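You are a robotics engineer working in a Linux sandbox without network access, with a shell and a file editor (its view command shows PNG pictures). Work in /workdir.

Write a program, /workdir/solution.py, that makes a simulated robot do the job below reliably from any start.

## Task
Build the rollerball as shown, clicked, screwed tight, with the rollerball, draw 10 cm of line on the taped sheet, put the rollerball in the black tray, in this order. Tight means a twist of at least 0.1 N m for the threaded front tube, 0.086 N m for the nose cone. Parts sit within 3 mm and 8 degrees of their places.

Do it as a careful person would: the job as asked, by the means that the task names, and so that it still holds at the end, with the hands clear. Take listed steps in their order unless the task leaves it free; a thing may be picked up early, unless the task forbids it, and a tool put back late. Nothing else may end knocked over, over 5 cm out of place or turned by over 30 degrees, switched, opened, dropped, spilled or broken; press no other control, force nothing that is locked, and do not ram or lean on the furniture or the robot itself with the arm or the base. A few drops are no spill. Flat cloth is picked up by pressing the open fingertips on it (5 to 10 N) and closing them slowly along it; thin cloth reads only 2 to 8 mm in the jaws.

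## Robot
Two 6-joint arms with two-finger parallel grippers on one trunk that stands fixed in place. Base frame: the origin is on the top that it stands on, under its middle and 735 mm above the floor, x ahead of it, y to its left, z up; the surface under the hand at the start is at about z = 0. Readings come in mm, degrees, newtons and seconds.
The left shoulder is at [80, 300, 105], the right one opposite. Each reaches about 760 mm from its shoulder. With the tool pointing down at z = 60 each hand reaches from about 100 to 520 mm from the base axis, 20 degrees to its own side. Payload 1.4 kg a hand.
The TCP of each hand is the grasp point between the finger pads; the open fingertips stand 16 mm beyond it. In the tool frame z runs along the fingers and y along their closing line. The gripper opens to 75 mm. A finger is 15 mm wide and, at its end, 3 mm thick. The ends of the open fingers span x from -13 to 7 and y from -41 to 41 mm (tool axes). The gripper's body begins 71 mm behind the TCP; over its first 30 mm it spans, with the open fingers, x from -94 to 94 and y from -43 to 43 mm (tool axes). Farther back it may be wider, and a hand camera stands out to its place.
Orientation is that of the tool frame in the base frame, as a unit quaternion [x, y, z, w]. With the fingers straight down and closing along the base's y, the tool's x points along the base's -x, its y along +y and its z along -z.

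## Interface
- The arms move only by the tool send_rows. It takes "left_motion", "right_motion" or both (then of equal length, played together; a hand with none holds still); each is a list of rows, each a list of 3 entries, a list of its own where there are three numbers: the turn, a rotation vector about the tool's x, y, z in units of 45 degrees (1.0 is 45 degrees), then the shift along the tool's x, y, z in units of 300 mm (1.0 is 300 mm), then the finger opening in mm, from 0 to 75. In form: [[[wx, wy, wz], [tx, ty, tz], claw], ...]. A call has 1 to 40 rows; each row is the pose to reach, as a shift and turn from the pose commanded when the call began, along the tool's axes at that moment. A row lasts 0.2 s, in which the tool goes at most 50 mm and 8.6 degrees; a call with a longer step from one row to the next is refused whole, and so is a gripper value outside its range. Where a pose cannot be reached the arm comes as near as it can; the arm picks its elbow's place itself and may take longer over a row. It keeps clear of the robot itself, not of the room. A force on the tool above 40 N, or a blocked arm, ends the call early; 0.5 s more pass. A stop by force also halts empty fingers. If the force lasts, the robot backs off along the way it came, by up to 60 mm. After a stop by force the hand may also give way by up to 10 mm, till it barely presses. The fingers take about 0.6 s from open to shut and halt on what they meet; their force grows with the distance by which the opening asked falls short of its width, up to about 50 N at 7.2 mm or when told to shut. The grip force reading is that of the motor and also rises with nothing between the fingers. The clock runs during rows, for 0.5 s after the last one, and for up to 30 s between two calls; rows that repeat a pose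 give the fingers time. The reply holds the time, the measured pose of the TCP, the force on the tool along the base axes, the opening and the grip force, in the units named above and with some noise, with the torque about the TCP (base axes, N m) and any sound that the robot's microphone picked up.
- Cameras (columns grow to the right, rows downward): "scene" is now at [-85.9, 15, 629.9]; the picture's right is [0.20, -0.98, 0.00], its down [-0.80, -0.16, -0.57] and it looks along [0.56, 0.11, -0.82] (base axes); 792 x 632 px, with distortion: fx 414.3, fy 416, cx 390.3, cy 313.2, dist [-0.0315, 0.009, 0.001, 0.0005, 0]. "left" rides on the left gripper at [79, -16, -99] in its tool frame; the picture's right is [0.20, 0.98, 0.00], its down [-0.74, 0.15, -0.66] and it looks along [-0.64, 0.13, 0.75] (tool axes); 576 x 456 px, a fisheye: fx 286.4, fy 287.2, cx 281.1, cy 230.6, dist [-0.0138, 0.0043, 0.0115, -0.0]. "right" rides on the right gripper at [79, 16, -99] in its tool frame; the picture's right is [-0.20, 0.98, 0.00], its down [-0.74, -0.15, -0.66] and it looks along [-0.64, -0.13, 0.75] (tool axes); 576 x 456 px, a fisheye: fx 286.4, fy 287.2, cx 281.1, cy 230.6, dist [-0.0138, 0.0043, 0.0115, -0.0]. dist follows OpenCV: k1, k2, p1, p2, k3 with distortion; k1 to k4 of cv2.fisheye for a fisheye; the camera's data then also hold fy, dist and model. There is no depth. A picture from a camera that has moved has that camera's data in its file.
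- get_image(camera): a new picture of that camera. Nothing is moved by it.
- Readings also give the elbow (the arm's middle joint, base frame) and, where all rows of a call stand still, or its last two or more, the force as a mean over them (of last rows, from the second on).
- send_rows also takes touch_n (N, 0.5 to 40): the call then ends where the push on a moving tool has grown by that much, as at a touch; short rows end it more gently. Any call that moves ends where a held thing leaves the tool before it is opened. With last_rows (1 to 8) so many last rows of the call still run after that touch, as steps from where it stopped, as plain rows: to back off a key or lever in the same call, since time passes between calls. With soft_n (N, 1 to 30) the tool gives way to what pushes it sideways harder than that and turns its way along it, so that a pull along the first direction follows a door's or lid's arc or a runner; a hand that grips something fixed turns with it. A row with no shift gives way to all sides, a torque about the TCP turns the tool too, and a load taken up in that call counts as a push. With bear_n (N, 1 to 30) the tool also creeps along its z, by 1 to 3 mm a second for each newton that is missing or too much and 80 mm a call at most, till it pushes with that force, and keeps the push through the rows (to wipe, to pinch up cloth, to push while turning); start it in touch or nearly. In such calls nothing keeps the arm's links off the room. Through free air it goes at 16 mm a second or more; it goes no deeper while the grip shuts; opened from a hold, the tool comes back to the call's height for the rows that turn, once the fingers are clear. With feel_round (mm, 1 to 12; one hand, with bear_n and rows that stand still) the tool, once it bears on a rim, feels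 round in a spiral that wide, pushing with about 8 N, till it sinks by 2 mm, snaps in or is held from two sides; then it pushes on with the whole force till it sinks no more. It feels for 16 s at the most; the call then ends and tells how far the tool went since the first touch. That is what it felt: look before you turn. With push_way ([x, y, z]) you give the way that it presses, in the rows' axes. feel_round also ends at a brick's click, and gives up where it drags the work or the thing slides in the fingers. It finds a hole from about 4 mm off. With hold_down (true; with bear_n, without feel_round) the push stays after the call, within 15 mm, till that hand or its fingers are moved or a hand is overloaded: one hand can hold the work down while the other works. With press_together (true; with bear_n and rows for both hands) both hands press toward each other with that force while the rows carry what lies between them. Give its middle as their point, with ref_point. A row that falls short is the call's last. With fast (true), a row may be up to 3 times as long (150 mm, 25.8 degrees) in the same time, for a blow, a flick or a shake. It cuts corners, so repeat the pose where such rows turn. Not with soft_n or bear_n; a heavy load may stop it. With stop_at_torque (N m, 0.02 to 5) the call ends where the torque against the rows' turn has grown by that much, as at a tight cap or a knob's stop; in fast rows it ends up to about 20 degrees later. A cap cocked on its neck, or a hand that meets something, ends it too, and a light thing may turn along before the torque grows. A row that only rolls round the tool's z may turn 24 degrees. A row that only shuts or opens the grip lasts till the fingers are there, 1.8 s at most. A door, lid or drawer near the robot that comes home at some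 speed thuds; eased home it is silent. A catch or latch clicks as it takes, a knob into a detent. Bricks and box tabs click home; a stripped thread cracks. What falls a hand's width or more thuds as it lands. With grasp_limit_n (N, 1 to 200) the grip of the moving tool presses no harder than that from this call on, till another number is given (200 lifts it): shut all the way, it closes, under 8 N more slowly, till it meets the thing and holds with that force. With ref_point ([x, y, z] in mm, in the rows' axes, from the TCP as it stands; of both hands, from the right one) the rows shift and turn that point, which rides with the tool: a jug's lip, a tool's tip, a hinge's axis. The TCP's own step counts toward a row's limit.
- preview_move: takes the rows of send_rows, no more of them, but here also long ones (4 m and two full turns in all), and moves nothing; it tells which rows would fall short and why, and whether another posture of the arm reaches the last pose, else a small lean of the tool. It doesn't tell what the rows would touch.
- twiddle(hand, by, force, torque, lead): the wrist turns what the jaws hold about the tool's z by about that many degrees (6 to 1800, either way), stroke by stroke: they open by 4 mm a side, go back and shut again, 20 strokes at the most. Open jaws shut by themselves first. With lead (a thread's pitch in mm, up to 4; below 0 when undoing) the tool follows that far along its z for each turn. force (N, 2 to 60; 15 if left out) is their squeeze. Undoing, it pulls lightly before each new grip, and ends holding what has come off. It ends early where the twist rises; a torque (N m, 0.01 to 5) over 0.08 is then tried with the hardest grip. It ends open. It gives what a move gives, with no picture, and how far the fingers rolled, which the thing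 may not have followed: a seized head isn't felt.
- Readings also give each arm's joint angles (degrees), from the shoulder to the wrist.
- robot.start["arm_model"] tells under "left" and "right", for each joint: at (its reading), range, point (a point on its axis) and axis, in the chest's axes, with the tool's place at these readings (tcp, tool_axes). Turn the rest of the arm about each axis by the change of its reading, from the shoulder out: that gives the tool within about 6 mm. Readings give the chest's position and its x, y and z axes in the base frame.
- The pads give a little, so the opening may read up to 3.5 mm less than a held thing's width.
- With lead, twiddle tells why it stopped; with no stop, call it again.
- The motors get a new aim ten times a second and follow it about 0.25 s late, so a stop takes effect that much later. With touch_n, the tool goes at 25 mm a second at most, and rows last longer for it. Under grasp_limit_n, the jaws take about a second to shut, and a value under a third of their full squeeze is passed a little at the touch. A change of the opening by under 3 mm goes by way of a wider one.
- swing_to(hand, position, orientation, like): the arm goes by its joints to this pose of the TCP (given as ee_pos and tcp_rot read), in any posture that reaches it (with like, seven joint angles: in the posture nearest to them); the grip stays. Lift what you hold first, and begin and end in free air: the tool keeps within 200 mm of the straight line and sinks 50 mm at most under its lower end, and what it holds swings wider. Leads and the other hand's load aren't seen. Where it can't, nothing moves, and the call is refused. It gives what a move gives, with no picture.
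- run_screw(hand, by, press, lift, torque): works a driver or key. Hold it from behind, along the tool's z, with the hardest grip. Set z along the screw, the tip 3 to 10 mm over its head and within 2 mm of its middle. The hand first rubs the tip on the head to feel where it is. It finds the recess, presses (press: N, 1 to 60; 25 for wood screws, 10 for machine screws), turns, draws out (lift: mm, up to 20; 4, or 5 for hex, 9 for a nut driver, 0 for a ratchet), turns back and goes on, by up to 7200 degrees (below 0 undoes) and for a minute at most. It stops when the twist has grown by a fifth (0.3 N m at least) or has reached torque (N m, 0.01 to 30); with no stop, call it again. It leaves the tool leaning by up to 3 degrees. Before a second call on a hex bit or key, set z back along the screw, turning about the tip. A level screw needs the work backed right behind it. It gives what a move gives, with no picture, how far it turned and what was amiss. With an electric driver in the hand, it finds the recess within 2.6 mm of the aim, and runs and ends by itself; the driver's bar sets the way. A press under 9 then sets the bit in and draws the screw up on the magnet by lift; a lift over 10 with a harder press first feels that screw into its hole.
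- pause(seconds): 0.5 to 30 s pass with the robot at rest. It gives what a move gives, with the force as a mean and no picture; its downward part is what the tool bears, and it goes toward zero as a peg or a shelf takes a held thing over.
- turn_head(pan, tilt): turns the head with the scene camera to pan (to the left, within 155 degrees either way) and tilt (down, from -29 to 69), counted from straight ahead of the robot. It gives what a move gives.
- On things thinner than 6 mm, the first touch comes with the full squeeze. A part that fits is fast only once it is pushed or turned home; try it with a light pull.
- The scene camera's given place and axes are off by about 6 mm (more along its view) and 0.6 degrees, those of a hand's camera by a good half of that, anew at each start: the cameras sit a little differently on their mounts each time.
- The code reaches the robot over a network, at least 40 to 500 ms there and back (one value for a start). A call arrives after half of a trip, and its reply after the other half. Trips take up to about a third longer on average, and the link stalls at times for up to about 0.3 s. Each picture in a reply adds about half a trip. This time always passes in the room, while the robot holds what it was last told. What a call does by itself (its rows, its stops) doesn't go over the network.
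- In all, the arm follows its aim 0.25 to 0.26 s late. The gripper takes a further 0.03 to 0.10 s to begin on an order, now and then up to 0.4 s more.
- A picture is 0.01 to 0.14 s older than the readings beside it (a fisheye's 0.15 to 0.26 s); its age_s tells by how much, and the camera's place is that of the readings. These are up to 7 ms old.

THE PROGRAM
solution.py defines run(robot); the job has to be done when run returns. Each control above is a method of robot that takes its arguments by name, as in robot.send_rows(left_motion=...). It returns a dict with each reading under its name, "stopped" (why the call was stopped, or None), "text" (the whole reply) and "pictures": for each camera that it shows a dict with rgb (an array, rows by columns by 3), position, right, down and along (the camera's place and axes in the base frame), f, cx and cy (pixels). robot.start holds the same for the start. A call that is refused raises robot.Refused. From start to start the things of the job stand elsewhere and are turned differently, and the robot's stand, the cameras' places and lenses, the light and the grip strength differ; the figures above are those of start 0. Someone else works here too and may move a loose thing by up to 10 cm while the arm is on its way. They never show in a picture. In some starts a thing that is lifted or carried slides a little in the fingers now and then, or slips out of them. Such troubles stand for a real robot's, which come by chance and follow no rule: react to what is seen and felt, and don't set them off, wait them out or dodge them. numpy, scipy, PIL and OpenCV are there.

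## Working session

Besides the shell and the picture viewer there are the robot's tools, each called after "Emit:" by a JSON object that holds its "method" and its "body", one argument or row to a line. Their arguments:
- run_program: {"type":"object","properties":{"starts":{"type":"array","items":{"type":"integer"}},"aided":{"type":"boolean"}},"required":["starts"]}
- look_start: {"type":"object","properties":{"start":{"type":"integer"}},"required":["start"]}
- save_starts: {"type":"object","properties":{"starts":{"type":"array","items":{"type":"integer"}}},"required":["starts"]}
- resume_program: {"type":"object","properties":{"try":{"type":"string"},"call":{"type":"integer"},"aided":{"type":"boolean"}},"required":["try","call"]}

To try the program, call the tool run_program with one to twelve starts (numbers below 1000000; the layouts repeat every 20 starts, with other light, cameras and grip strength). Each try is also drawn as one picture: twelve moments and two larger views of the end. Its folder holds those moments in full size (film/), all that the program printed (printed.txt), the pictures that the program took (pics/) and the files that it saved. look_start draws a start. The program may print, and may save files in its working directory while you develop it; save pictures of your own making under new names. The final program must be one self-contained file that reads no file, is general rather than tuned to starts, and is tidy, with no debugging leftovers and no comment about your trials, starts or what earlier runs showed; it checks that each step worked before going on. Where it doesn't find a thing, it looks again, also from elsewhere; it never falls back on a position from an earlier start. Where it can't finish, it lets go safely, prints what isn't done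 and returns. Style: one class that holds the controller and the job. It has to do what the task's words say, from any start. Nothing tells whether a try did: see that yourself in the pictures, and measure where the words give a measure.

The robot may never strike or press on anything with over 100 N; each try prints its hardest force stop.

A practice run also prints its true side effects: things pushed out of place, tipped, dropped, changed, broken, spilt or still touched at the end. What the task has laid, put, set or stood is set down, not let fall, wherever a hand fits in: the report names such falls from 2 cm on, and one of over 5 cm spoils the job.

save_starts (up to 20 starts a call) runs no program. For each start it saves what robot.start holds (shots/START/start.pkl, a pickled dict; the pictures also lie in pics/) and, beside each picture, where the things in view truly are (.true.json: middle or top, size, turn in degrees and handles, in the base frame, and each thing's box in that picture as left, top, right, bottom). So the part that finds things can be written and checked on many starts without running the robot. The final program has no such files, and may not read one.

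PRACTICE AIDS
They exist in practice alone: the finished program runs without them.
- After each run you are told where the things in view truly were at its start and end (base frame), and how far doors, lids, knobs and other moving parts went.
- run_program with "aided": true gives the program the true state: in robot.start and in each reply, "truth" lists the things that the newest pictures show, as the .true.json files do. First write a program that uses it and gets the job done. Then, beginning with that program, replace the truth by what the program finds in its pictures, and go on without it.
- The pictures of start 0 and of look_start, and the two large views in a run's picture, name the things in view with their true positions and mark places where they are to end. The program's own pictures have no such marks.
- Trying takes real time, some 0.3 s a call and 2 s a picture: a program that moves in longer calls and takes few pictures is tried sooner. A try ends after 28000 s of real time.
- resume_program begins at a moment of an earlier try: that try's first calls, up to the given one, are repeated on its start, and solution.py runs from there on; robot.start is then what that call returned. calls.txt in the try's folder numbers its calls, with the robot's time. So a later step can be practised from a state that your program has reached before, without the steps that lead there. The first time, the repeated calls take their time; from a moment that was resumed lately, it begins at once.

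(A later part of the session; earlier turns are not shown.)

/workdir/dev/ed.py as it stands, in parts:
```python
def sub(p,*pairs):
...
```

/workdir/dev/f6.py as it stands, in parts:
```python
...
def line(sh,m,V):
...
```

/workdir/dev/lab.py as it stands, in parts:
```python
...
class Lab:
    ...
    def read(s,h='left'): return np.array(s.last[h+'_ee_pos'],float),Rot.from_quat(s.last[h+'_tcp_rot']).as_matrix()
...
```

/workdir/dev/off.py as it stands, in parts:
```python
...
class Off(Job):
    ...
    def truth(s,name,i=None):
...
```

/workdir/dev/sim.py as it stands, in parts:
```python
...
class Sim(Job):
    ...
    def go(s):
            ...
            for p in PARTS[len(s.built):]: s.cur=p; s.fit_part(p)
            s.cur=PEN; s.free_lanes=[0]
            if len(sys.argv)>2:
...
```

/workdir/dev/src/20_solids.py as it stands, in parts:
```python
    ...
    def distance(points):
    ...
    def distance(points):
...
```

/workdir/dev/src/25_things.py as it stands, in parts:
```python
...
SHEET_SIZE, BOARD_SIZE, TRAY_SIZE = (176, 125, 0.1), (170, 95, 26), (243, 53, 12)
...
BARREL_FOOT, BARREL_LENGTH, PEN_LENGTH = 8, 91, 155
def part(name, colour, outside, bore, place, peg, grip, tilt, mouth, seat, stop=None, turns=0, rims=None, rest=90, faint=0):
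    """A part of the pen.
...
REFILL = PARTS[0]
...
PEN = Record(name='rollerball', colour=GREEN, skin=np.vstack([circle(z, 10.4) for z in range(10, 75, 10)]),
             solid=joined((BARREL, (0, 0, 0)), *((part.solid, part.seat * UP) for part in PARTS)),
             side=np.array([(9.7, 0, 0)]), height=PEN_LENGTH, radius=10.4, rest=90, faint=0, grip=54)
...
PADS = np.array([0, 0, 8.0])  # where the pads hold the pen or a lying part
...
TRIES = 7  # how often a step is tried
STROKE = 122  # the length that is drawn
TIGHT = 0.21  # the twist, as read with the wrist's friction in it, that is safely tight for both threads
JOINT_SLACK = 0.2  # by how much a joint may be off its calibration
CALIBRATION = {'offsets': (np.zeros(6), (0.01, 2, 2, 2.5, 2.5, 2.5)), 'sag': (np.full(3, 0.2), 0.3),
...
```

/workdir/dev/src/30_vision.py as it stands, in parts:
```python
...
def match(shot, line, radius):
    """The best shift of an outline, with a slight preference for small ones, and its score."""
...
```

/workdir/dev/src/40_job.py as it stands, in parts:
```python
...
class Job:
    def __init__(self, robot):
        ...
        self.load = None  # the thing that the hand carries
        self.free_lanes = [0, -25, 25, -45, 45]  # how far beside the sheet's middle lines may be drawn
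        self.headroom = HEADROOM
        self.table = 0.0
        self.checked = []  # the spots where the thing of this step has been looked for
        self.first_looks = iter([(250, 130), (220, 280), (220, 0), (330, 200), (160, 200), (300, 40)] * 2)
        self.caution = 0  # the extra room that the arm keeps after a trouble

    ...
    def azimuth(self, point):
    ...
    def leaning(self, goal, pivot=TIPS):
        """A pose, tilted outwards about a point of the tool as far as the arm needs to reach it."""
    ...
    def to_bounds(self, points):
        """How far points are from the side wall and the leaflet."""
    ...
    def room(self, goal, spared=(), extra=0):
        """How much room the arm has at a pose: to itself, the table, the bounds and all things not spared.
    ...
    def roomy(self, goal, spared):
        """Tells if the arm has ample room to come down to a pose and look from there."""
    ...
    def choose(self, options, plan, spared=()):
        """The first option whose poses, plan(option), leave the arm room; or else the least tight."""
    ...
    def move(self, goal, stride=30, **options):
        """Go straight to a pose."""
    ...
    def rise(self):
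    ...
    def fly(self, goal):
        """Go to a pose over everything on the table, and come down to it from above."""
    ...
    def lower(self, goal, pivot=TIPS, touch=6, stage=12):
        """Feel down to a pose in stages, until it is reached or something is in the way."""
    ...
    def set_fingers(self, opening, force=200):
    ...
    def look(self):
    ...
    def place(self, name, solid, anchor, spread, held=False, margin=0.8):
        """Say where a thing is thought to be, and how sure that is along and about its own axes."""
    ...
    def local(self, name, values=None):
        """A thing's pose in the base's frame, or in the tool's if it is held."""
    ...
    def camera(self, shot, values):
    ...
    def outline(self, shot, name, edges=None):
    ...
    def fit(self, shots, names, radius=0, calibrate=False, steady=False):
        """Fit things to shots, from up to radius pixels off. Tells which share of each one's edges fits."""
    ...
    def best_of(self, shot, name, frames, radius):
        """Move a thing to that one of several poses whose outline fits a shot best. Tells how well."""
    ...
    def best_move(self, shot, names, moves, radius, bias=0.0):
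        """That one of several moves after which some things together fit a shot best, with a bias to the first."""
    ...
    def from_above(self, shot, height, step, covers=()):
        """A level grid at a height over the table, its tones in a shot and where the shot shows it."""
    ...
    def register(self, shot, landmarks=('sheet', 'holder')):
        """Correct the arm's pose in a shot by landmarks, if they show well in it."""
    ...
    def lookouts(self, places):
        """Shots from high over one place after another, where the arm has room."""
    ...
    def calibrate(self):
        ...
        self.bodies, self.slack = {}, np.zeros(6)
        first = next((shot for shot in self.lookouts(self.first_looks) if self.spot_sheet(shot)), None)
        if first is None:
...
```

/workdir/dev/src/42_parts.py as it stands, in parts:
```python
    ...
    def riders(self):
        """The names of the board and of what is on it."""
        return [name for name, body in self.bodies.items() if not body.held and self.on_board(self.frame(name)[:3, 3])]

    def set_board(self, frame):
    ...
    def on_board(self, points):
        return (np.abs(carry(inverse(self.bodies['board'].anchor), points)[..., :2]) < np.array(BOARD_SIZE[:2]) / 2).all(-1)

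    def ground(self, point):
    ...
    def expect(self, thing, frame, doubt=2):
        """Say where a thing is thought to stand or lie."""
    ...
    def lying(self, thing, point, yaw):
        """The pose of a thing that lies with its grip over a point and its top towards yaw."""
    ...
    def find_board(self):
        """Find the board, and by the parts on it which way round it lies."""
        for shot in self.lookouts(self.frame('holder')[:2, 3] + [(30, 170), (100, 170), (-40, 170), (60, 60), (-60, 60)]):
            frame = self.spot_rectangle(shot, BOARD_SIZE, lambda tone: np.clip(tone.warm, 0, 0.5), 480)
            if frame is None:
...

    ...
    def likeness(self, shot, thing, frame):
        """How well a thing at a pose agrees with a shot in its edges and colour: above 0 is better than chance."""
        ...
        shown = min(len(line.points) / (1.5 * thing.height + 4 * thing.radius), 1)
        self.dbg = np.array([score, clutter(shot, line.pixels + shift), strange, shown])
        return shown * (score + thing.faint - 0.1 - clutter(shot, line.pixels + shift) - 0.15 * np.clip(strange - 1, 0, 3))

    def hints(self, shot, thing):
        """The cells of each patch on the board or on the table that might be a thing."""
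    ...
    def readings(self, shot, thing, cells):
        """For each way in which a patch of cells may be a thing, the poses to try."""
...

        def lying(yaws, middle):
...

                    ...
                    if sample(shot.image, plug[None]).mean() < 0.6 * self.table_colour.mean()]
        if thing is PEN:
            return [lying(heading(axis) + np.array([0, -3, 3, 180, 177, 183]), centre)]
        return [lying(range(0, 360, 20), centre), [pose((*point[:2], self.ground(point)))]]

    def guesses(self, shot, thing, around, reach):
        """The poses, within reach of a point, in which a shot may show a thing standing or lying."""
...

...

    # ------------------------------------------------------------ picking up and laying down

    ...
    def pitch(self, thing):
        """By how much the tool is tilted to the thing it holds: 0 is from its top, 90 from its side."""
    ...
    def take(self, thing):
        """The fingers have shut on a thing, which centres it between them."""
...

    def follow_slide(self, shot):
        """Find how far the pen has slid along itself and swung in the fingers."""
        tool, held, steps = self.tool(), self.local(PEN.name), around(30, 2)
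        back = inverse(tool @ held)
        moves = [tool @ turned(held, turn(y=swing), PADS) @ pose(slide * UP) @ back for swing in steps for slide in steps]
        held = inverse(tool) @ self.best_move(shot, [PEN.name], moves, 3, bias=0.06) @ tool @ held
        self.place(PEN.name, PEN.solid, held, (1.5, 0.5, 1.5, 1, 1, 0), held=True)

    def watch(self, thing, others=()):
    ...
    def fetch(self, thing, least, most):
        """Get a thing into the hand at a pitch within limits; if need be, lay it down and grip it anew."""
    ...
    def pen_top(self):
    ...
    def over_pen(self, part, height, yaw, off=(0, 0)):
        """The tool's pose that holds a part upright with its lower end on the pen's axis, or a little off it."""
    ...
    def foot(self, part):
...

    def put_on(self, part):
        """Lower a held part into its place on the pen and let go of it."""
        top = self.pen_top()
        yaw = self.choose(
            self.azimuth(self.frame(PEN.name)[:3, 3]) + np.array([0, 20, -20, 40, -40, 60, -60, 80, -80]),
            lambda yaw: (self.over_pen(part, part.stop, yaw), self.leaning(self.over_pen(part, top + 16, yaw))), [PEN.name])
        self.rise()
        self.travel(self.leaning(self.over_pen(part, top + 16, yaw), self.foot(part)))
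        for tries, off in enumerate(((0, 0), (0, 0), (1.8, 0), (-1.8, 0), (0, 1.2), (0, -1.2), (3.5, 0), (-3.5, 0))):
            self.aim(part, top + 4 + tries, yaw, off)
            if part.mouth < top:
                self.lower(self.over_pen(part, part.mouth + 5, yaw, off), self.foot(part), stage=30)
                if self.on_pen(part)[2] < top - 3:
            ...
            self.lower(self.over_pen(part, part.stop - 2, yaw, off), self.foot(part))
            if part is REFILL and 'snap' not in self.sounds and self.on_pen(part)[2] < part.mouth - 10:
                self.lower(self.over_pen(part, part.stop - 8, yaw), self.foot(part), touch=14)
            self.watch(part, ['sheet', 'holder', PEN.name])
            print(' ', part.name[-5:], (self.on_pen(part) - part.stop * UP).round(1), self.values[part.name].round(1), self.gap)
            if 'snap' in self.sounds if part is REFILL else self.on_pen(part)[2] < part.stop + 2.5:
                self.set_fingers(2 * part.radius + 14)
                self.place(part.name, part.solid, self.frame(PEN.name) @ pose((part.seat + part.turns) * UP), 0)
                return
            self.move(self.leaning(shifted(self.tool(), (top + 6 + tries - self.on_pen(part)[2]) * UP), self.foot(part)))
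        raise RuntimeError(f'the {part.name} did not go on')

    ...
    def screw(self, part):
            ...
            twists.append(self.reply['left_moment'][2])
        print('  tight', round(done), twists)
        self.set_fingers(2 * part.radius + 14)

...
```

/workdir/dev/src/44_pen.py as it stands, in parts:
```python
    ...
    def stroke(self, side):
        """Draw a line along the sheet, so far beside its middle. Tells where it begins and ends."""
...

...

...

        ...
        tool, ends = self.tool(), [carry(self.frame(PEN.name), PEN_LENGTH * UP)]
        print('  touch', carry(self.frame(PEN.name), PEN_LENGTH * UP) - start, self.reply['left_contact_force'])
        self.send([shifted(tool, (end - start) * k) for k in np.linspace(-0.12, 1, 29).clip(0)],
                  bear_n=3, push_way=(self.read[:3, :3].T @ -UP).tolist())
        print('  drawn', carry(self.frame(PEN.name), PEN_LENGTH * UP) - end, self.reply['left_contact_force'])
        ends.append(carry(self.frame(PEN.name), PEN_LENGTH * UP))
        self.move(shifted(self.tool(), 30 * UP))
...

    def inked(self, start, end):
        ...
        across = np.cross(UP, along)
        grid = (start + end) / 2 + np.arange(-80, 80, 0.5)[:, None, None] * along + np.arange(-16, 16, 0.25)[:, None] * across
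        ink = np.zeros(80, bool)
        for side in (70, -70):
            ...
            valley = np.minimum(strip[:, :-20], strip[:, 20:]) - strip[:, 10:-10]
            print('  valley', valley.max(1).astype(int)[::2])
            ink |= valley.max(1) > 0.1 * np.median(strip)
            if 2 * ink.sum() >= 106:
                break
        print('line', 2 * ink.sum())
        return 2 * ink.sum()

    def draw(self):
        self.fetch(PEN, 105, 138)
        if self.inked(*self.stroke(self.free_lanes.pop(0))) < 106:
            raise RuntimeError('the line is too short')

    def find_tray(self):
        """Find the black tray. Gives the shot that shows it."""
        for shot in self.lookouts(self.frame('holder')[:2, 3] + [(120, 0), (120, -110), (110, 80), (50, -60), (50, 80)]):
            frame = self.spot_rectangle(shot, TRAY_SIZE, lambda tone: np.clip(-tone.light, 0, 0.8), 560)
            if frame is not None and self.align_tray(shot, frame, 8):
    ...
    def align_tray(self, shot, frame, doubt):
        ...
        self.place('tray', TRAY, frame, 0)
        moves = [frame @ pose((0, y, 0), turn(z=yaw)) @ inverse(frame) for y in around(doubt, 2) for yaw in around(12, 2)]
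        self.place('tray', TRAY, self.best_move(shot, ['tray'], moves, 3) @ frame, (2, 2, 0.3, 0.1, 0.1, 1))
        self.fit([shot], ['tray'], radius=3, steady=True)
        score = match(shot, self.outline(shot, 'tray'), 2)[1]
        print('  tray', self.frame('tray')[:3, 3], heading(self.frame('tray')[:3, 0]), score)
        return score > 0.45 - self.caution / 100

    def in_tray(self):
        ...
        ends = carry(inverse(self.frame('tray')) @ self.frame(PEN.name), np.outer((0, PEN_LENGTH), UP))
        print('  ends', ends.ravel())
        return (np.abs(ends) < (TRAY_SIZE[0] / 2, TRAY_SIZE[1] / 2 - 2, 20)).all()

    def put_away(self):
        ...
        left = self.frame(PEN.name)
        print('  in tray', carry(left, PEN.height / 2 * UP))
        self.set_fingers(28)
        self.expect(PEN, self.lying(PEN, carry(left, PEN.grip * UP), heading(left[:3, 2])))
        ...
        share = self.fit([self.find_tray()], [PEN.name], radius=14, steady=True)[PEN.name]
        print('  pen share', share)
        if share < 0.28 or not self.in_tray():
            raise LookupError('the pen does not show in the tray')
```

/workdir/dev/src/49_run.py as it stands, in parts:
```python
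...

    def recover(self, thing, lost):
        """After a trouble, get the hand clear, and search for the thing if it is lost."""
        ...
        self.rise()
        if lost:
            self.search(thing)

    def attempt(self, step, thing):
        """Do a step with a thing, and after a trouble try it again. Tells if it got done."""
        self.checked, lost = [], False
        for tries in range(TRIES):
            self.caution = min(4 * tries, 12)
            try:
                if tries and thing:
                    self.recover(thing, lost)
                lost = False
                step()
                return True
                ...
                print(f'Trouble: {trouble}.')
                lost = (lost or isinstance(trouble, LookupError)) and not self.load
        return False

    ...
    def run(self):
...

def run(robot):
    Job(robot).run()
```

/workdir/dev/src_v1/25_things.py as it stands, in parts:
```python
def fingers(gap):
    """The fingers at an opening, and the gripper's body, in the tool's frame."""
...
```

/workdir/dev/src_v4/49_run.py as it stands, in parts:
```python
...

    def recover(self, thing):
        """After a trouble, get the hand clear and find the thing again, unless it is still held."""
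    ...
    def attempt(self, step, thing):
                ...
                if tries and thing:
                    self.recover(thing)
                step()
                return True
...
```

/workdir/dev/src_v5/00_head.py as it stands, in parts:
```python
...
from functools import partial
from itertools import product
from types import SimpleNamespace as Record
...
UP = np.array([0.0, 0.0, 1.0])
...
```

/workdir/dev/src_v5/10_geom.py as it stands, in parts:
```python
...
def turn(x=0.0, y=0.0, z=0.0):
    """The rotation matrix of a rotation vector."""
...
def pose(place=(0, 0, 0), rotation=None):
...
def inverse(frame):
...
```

View /workdir/v/a.png

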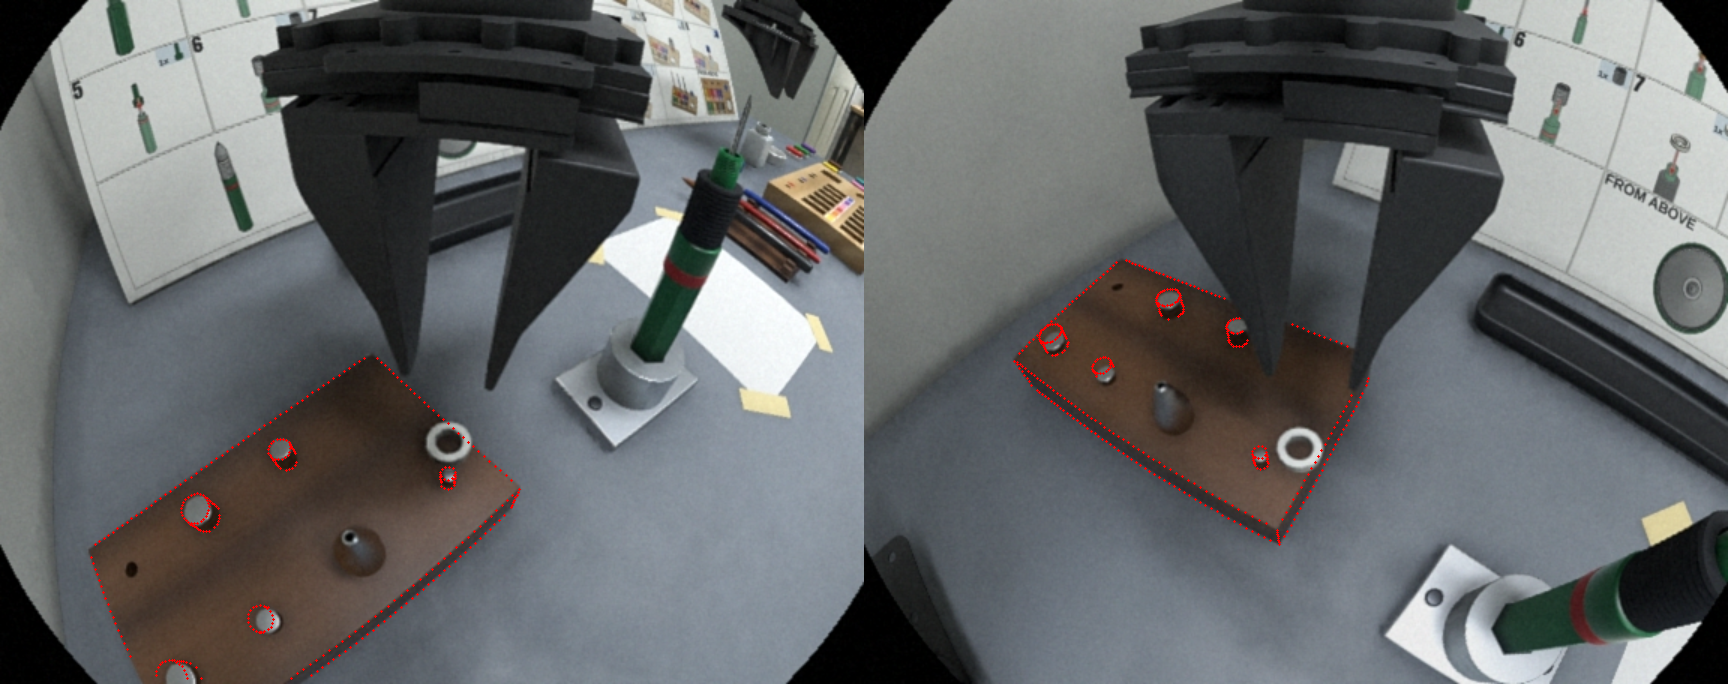

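```bash
cd /workdir/dev; python3 - <<'E'
from ed import sub
import re
s=open('src/42_parts.py').read()
a=s.index('    def guesses(self'); b=s.index('    # ------------------------------------------------------------ picking up')
new='''    def refined(self, shot, thing, frames):
        """The pose of a thing that fits a shot best, near one of several rough poses."""
        radius = int(4000 / length(frames[0][:3, 3] - self.camera(shot, self.values)[:3, 3]))
        self.expect(thing, frames[0])
        self.best_of(shot, thing.name, frames, radius)
        self.expect(thing, self.frame(thing.name), doubt=10)
        self.fit([shot], [thing.name], radius=radius, steady=True)
        return self.frame(thing.name)

    def guesses(self, shot, thing, point, reach):
        """The poses, within reach of a point, in which a shot may show a thing standing or lying."""
        near = [cells for cells in self.hints(shot, thing) if length((cells.mean(0) - point)[:2]) < reach]
        found = [self.refined(shot, thing, frames) for cells in near for frames in self.readings(shot, thing, cells)]
        return [frame for frame in found if self.has_room(thing, frame)]

    def has_room(self, thing, frame):
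        """Tells if a thing at a pose would be clear of the other things."""
        axis = carry(frame, np.outer(np.linspace(0, thing.height, 9), UP))
        gaps = [body.solid.distance(carry(inverse(self.frame(name)), axis)) for name, body in self.bodies.items()
                if name not in (thing.name, 'sheet', 'board', 'pegs')]
        return np.median(np.min([self.to_bounds(axis) + 10, *gaps], 0)) > 5

    def close_shots(self, spot, spared=()):
        """Shots of a spot from two sides, as close as the arm has room."""
        shots, self.opening = [], 24.0
        for side in (-1, 1):
            views = (self.leaning(pose(spot + (0, aside, height), pointing(self.azimuth(spot) + side * yaw, 0)))
                     for aside in (0, -35, -70) for height in (60, 100, 140, 190) for yaw in (35, 20, 50, 5))
            view = next((view for view in views if self.roomy(view, spared)), None)
            if view is not None:
                self.fly(view)
                shots.append(self.look())
                self.register(shots[-1], ['board'] if self.on_board(spot) else ['sheet', 'holder'])
                self.from_above(shots[-1], 0, 3)
        return shots

    def confirm(self, shots, thing, frames, least=0.07):
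        """Tells if shots show a thing in one of several poses. If so, it is taken to be there."""
        scores = [np.mean([self.likeness(shot, thing, frame) for shot in shots]) for frame in frames if shots]
        if max(scores, default=-1) < least:
            return False
        self.expect(thing, frames[np.argmax(scores)])
        self.fit(shots, [thing.name], radius=6)
        return True

    def perches(self, thing):
        """Where a thing may have dropped into: the pen in its holder, a part on the pen or on its peg."""
        if thing is PEN:
            return [[self.frame('holder') @ pose(BARREL_FOOT * UP)]]
        heights = [thing.seat + thing.turns] + [thing.mouth] * int(thing.mouth < self.pen_top())
        on_pen = [self.frame(PEN.name) @ pose(height * UP) for height in heights]
        return [on_pen, [self.frame('board') @ pose(thing.place)]]

    def likeliest(self, sightings, last):
        """The sighting that most shots agree with, near a last place and not checked yet; or None."""
        def votes(one):
            support = sum(max([0] + [other.weight for other in seen if length(other.spot - one.spot) < 12])
                          for seen in sightings)
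            checks = sum(length(one.spot - spot) < 20 for spot in self.checked)
            return support * 0.3 ** checks * 200 / (200 + length(one.spot[:2] - last[:2])) + one.weight / 100

        best = max((one for seen in sightings for one in seen), key=votes, default=None)
        return best if best and votes(best) > 0.1 else None

    def search(self, thing):
        """Look all over the table for a thing, and check the likeliest spots from close by."""
        last, centre = self.last_seen, thing.skin[:, 2].mean() * UP
        for frames in self.perches(thing):
            self.expect(thing, frames[0])
            if length(last[:2] - frames[0][:2, 3]) < 30:
                shots = self.close_shots(carry(frames[0], thing.height * UP))
                if self.confirm(shots, thing, frames, 0.07 - self.caution / 120):
                    return
        if 'tray' not in self.bodies:
            self.find_tray()
        places = self.frame('holder')[:2, 3] + list(product((-50, 30, 110), (-130, -30, 70, 170)))
        places = places[length(places - self.arm.points[0, :2]) > 190]
        places = places[np.argsort(length(places - last[:2]))] + self.dither()
        sightings = []
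        for first in range(0, len(places), 4):
            for shot in self.lookouts(places[first:first + 4]):
                sightings.append([Record(frame=frame, spot=carry(frame, centre),
                                         weight=self.likeness(shot, thing, frame) + 0.1 - thing.faint)
                                  for frame in self.guesses(shot, thing, self.arm.points[0], 500)])
            for _ in range(2):
                one = self.likeliest(sightings, last)
                if one is None:
                    break
                self.checked.append(one.spot)
                shots = self.close_shots(one.spot, [thing.name])
                frames = [frame for shot in shots
                          for frame in (self.refined(shot, thing, [one.frame]),
                                        *self.guesses(shot, thing, one.spot, 20 + thing.height / 4))]
                if self.confirm(shots, thing, frames):
                    return
        raise LookupError(f'the {thing.name} was not found')

'''
new=new.replace(" + self.dither()"," + self.caution * np.array([-2, 2])")
open('src/42_parts.py','w').write(s[:a]+new+s[b:])
sub('42_parts.py',
('''        self.dbg = np.array([score, clutter(shot, line.pixels + shift), strange, shown])
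        return shown * (score + thing.faint - 0.1 - clutter(shot, line.pixels + shift) - 0.15 * np.clip(strange - 1, 0, 3))
''','''        doubt = 0.1 + clutter(shot, line.pixels + shift) + 0.15 * np.clip(strange - 1, 0, 3)
        return shown * (score + thing.faint - doubt)
'''),
('''    def follow_slide(self, shot):
        """Find how far the pen has slid along itself and swung in the fingers."""
        tool, held, steps = self.tool(), self.local(PEN.name), around(30, 2)
        back = inverse(tool @ held)
        moves = [tool @ turned(held, turn(y=swing), PADS) @ pose(slide * UP) @ back for swing in steps for slide in steps]
        held = inverse(tool) @ self.best_move(shot, [PEN.name], moves, 3, bias=0.06) @ tool @ held
        self.place(PEN.name, PEN.solid, held, (1.5, 0.5, 1.5, 1, 1, 0), held=True)
''','''    def follow_slide(self, shot, thing):
        """Find how far a long thing has slid along itself and swung in the fingers."""
        tool, held = self.tool(), self.local(thing.name)
        back = inverse(tool @ held)
        moves = [tool @ turned(held, turn(y=swing), PADS) @ pose(slide * UP) @ back
                 for swing in around(30, 2) for slide in around(min(30, int(thing.height * 0.7)), 2)]
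        held = inverse(tool) @ self.best_move(shot, [thing.name], moves, 3, bias=0.06) @ tool @ held
        self.place(thing.name, thing.solid, held, (1.5, 0.5, 1.5, 1, 1, 0), held=True)
'''),
('''        if thing is PEN:
            self.follow_slide(shot)
        shares = self.fit([shot], [*others, thing.name], radius=6)
        print('  held', thing.name[-5:], round(shares[thing.name], 2), round(match(shot, self.outline(shot, thing.name), 1)[1], 2), self.local(thing.name)[:3, 3].round(1), round(self.pitch(thing), 1), self.gap)
''','''        if thing is PEN or (self.caution and not others and thing.height > 4 * thing.radius):
            self.follow_slide(shot, thing)
        self.fit([shot], [*others, thing.name], radius=6)
'''),
('''        top = self.pen_top()
        yaw = self.choose(
            self.azimuth(self.frame(PEN.name)[:3, 3]) + np.array([0, 20, -20, 40, -40, 60, -60, 80, -80]),
            lambda yaw: (self.over_pen(part, part.stop, yaw), self.leaning(self.over_pen(part, top + 16, yaw))), [PEN.name])
        self.rise()
''','''        top = self.pen_top()
        self.rise()
        if self.caution:
            self.watch(part)
        leeway = 2.5 + (part.stop - part.seat - part.turns) * (self.pitch(part) > 40)
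        yaw = self.choose(
            self.azimuth(self.frame(PEN.name)[:3, 3]) + np.array(around(80, 20)),
            lambda yaw: (self.over_pen(part, part.stop, yaw), self.leaning(self.over_pen(part, top + 16, yaw))),
            [PEN.name])
'''),
('''            if part is REFILL and 'snap' not in self.sounds and self.on_pen(part)[2] < part.mouth - 10:
                self.lower(self.over_pen(part, part.stop - 8, yaw), self.foot(part), touch=14)
            self.watch(part, ['sheet', 'holder', PEN.name])
            print(' ', part.name[-5:], (self.on_pen(part) - part.stop * UP).round(1), self.values[part.name].round(1), self.gap)
            if 'snap' in self.sounds if part is REFILL else self.on_pen(part)[2] < part.stop + 2.5:
''','''            if part is REFILL:
                self.click_in(yaw)
            self.watch(part, ['sheet', 'holder', PEN.name])
            if 'snap' in self.sounds if part is REFILL else self.on_pen(part)[2] < part.stop + leeway:
'''),
('''            self.move(self.leaning(shifted(self.tool(), (top + 6 + tries - self.on_pen(part)[2]) * UP), self.foot(part)))
''','''            lift = top + 6 + tries - self.on_pen(part)[2]
            self.move(self.leaning(shifted(self.tool(), lift * UP), self.foot(part)))
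'''),
('''    def put_on(self, part):
''','''    def click_in(self, yaw):
        """Push the refill in the barrel until it snaps: first harder, then holding it higher up."""
        for higher in (0, 10):
            if 'snap' in self.sounds or self.on_pen(REFILL)[2] > REFILL.stop + (12 if higher else 50):
                return
            if higher:
                self.set_fingers(20)
                self.expect(REFILL, self.frame(PEN.name) @ pose(REFILL.seat * UP))
                self.move(shifted(self.tool(), higher * UP))
                self.set_fingers(0)
                self.take(REFILL)
            self.lower(self.over_pen(REFILL, REFILL.stop - 8, yaw), self.foot(REFILL), touch=14)

    def put_on(self, part):
'''),
('''        print('  tight', round(done), twists)
''',''),
('''        return [name for name, body in self.bodies.items() if not body.held and self.on_board(self.frame(name)[:3, 3])]
''','''        return [name for name, body in self.bodies.items() if not body.held and self.on_board(self.local(name)[:3, 3])]
'''),
('''        return (np.abs(carry(inverse(self.bodies['board'].anchor), points)[..., :2]) < np.array(BOARD_SIZE[:2]) / 2).all(-1)
''','''        off = carry(inverse(self.bodies['board'].anchor), points)[..., :2]
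        return (2 * np.abs(off) < BOARD_SIZE[:2]).all(-1)
'''),
('''        for shot in self.lookouts(self.frame('holder')[:2, 3] + [(30, 170), (100, 170), (-40, 170), (60, 60), (-60, 60)]):
''','''        places = self.frame('holder')[:2, 3] + [(30, 170), (100, 170), (-40, 170), (60, 60), (-60, 60)]
        for shot in self.lookouts(places):
'''))
sub('44_pen.py',
('''        print('  touch', carry(self.frame(PEN.name), PEN_LENGTH * UP) - start, self.reply['left_contact_force'])
''',''),
('''        print('  drawn', carry(self.frame(PEN.name), PEN_LENGTH * UP) - end, self.reply['left_contact_force'])
''',''),
('''        grid = (start + end) / 2 + np.arange(-80, 80, 0.5)[:, None, None] * along + np.arange(-16, 16, 0.25)[:, None] * across
''','''        grid = ((start + end) / 2 + np.arange(-80, 80, 0.5)[:, None, None] * along
                + np.arange(-16, 16, 0.25)[:, None] * across)
'''),
('''            print('  valley', valley.max(1).astype(int)[::2])
''',''),
('''            if 2 * ink.sum() >= 106:''','''            if 2 * ink.sum() >= LINE:'''),
('''        print('line', 2 * ink.sum())
''',''),
('''    def draw(self):
        self.fetch(PEN, 105, 138)
        if self.inked(*self.stroke(self.free_lanes.pop(0))) < 106:
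''','''    def draw(self):
        """Take the pen in a writing grip, draw a line on a free lane of the sheet and measure it."""
        self.fetch(PEN, 105, 138)
        if self.inked(*self.stroke(next(self.lanes))) < LINE:
'''),
('''        for shot in self.lookouts(self.frame('holder')[:2, 3] + [(120, 0), (120, -110), (110, 80), (50, -60), (50, 80)]):
''','''        places = self.frame('holder')[:2, 3] + [(120, 0), (120, -110), (110, 80), (50, -60), (50, 80)]
        for shot in self.lookouts(places):
'''),
('''        moves = [frame @ pose((0, y, 0), turn(z=yaw)) @ inverse(frame) for y in around(doubt, 2) for yaw in around(12, 2)]
''','''        moves = [frame @ pose((0, y, 0), turn(z=yaw)) @ inverse(frame)
                 for y in around(doubt, 2) for yaw in around(12, 2)]
'''),
('''        score = match(shot, self.outline(shot, 'tray'), 2)[1]
        print('  tray', self.frame('tray')[:3, 3], heading(self.frame('tray')[:3, 0]), score)
        return score > 0.45 - self.caution / 100
''','''        return match(shot, self.outline(shot, 'tray'), 2)[1] > 0.47 - self.caution / 150
'''),
('''        print('  ends', ends.ravel())
''',''),
('''        print('  in tray', carry(left, PEN.height / 2 * UP))
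''',''),
('''        print('  pen share', share)
''',''))
sub('40_job.py',('''        self.free_lanes = [0, -25, 25, -45, 45]  # how far beside the sheet's middle lines may be drawn
''','''        self.lanes = cycle([0, -25, 25, -45, 45, -12, 12])  # how far beside the sheet's middle lines are drawn
'''),
('''        self.checked = []  # the spots''','''        self.last_seen = None  # where the thing of this step was when it got lost; None unless it is lost
        self.checked = []  # the spots'''),
("iter([(250, 130), (220, 280), (220, 0), (330, 200), (160, 200), (300, 40)] * 2)","cycle([(250, 130), (220, 280), (220, 0), (330, 200), (160, 200), (300, 40)])"),
("self.lookouts(self.first_looks)","self.lookouts(islice(self.first_looks, 4))"))
sub('00_head.py',("import product","import cycle, islice, product"))
sub('25_things.py',("STROKE = 122  # the length that is drawn\n","STROKE = 122  # the length that is drawn\nLINE = 106  # how much of it must show\n"))
sub('49_run.py',('''    def recover(self, thing, lost):''','''    def recover(self, thing):'''),
('''        if lost:
            self.search(thing)
''','''        if self.last_seen is not None:
            self.search(thing)
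            self.last_seen = None
'''),
('''        """Do a step with a thing, and after a trouble try it again. Tells if it got done."""
        self.checked, lost = [], False
''','''        """Do a step with a thing, and after a trouble try it again. Tells if it got done.

        A LookupError means that the thing is not where it was thought to be.
        """
        self.last_seen, self.checked = None, []
'''),
('''self.recover(thing, lost)
                lost = False
''','''self.recover(thing)
'''),
('''                lost = (lost or isinstance(trouble, LookupError)) and not self.load
''','''                if isinstance(trouble, LookupError) and thing and self.last_seen is None and not self.load:
                    self.last_seen = self.frame(thing.name)[:3, 3]
'''))
s=open('hook.py').read()
a=s.index('    def recover(self'); b=s.index('def run(robot)')
s=s[:a]+'''    def recover(self,thing):
        print('NOTE recover',thing.name,'c',len(self.robot.log)-1,'fit',self.nfit,'held' if self.load else '')
        Job.recover(self,thing)
        t=self.robot.truth.get({'brass weight':'brass balance weight'}.get(thing.name,thing.name)); f=self.frame(thing.name)
        print('NOTE  ->',carry(f,thing.height/2*UP).round(),'S' if stands(f) else round(bearing(f)),t and (t['centre'],t['tilt'],t['yaw']))
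    def watch(self,thing,others=()):
        s=Job.watch(self,thing,others)
        print('  held',thing.name[-5:],'c',len(self.robot.log)-1,'fit',self.nfit,self.local(thing.name)[:3,3].round(1),round(self.pitch(thing),1),self.gap,(self.on_pen(thing)-thing.stop*UP).round(1) if others else '')
        return s
    def confirm(self,shots,thing,frames,*a):
        sc=[np.mean([self.likeness(s,thing,f) for s in shots]) for f in frames if shots]
        print('  confirm',thing.name[-5:],'c',len(self.robot.log)-1,len(shots),[(*frames[k][:3,3].round().tolist(),'S' if stands(frames[k]) else round(bearing(frames[k])),round(float(sc[k]),2)) for k in np.argsort(sc)[::-1][:3]])
        return Job.confirm(self,shots,thing,frames,*a)
    def inked(self,*a): r=Job.inked(self,*a); print('line',r); return r
    def align_tray(self,shot,*a):
        r=Job.align_tray(self,shot,*a); print('  tray',self.frame('tray')[:3,3],round(heading(self.frame('tray')[:3,0]),1),round(match(shot,self.outline(shot,'tray'),2)[1],2)); return r
    def screw(self,part):
        n=len(self.robot.log); Job.screw(self,part); print('  tight',len(self.robot.log)-n,[e[2]['left_moment'][2] for e in self.robot.log[-7:]])
'''+s[b:]
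open('hook.py','w').write(s)
E
sed -i 's/; s.free_lanes=\[0\]//' sim.py; awk 'length>120{print FILENAME": "FNR}' src/*.py; grep -n "print(" src/*.py; cat src/49_run.py | sed -n 1,40p
(timeout 550 python3 sim.py "range(10)" > /tmp/a.txt 2>&1 & timeout 550 python3 sim.py "range(10,20)" > /tmp/b.txt 2>&1; wait); cat /tmp/a.txt /tmp/b.txt | sed 's/boardlooks. traylooks. overboard. //' | cut -c1-260
```

```text
src/10_geom.py: 77
src/25_things.py: 17
src/25_things.py: 30
src/35_search.py: 20
src/49_run.py: 48
src/49_run.py:27:                print(f'Trouble: {trouble}.')
src/49_run.py:55:        print('Not done: ' + ', '.join(step[0] for step in steps) + '.' if steps else 'The job is done.')
    # ------------------------------------------------------------ the whole job

    def recover(self, thing):
        """After a trouble, get the hand clear, and search for the thing if it is lost."""
        if not self.load:
            self.headroom = HEADROOM
            self.set_fingers(max(self.gap, 2 * thing.radius + 14))
        self.rise()
        if self.last_seen is not None:
            self.search(thing)
            self.last_seen = None

    def attempt(self, step, thing):
        """Do a step with a thing, and after a trouble try it again. Tells if it got done.

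        A LookupError means that the thing is not where it was thought to be.
        """
        self.last_seen, self.checked = None, []
        for tries in range(TRIES):
            self.caution = min(4 * tries, 12)
            try:
                if tries and thing:
                    self.recover(thing)
                step()
                return True
            except (RuntimeError, LookupError, ValueError) as trouble:
                print(f'Trouble: {trouble}.')
                if isinstance(trouble, LookupError) and thing and self.last_seen is None and not self.load:
                    self.last_seen = self.frame(thing.name)[:3, 3]
        return False

    def set_down(self):
        """Lower what the hand holds until it touches the sheet, and let go of it."""
        if self.load:
            spot = self.frame('sheet')[:3, 3]
            goal = pose(spot, pointing(self.azimuth(spot), 0))
            self.fly(shifted(goal, 110 * UP))
            self.lower(shifted(goal, 15 * UP), touch=4, stage=30)
            self.set_fingers(40)

0 ight.pick#4t13 pitch120 {}
1 fill.pick#25t30 band.pick#19t5 pitch120 {}
2 ight.pick#4t13 band.pick#15t5 cone.pick#3t12 pitch120 {}
3 ight.pick#2t13 pitch120 {}
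4 fill.pick#63t40 band.pick#7t10 tube.pick#2t12 pitch120 {}
5 ight.pick#2t13 ring.pick#1t10 cone.pick#4t12 pitch120 {}
6 alib.calibrate#1 pitch120 {}
7 alib.calibrate#2 band.pick#34t0r-1 ball.pick#1t45 ball.lay#0r-4 pitch120 {}
8 alib.calibrate#2 ball.pick#1t45 ball.lay#2r-4 pitch120 {}
9 band.pick#3t10 tube.pick#2t12 ring.pick#5t10 cone.pick#4t12 pitch120 {}
10 ight.pick#1t13 pitch120 ball.put_away#0r-4 {}
11 fill.pick#13t22 band.pick#1t10 tube.pick#1t12 ring.pick#5t10 cone.pick#4t12 pitch120 {}
12 alib.calibrate#2 fill.pick#48t40 fill.put_on#3 ball.pick#1t45 ball.lay#0r-4 pitch120 {}
13 alib.calibrate#2 fill.pick#35t5 cone.pick#3t0 cone.put_on#3 ball.pick#1t45 ball.lay#0r-4 pitch120 {}
14 pitch120 {}
15 band.pick#11t5 pitch120 {}
16 alib.calibrate#1 pitch120 {}
17 pitch120 {}
18 fill.pick#9t22 tube.pick#2t12 pitch120 {}
19 ball.stroke#1t172 pitch120 {}
```

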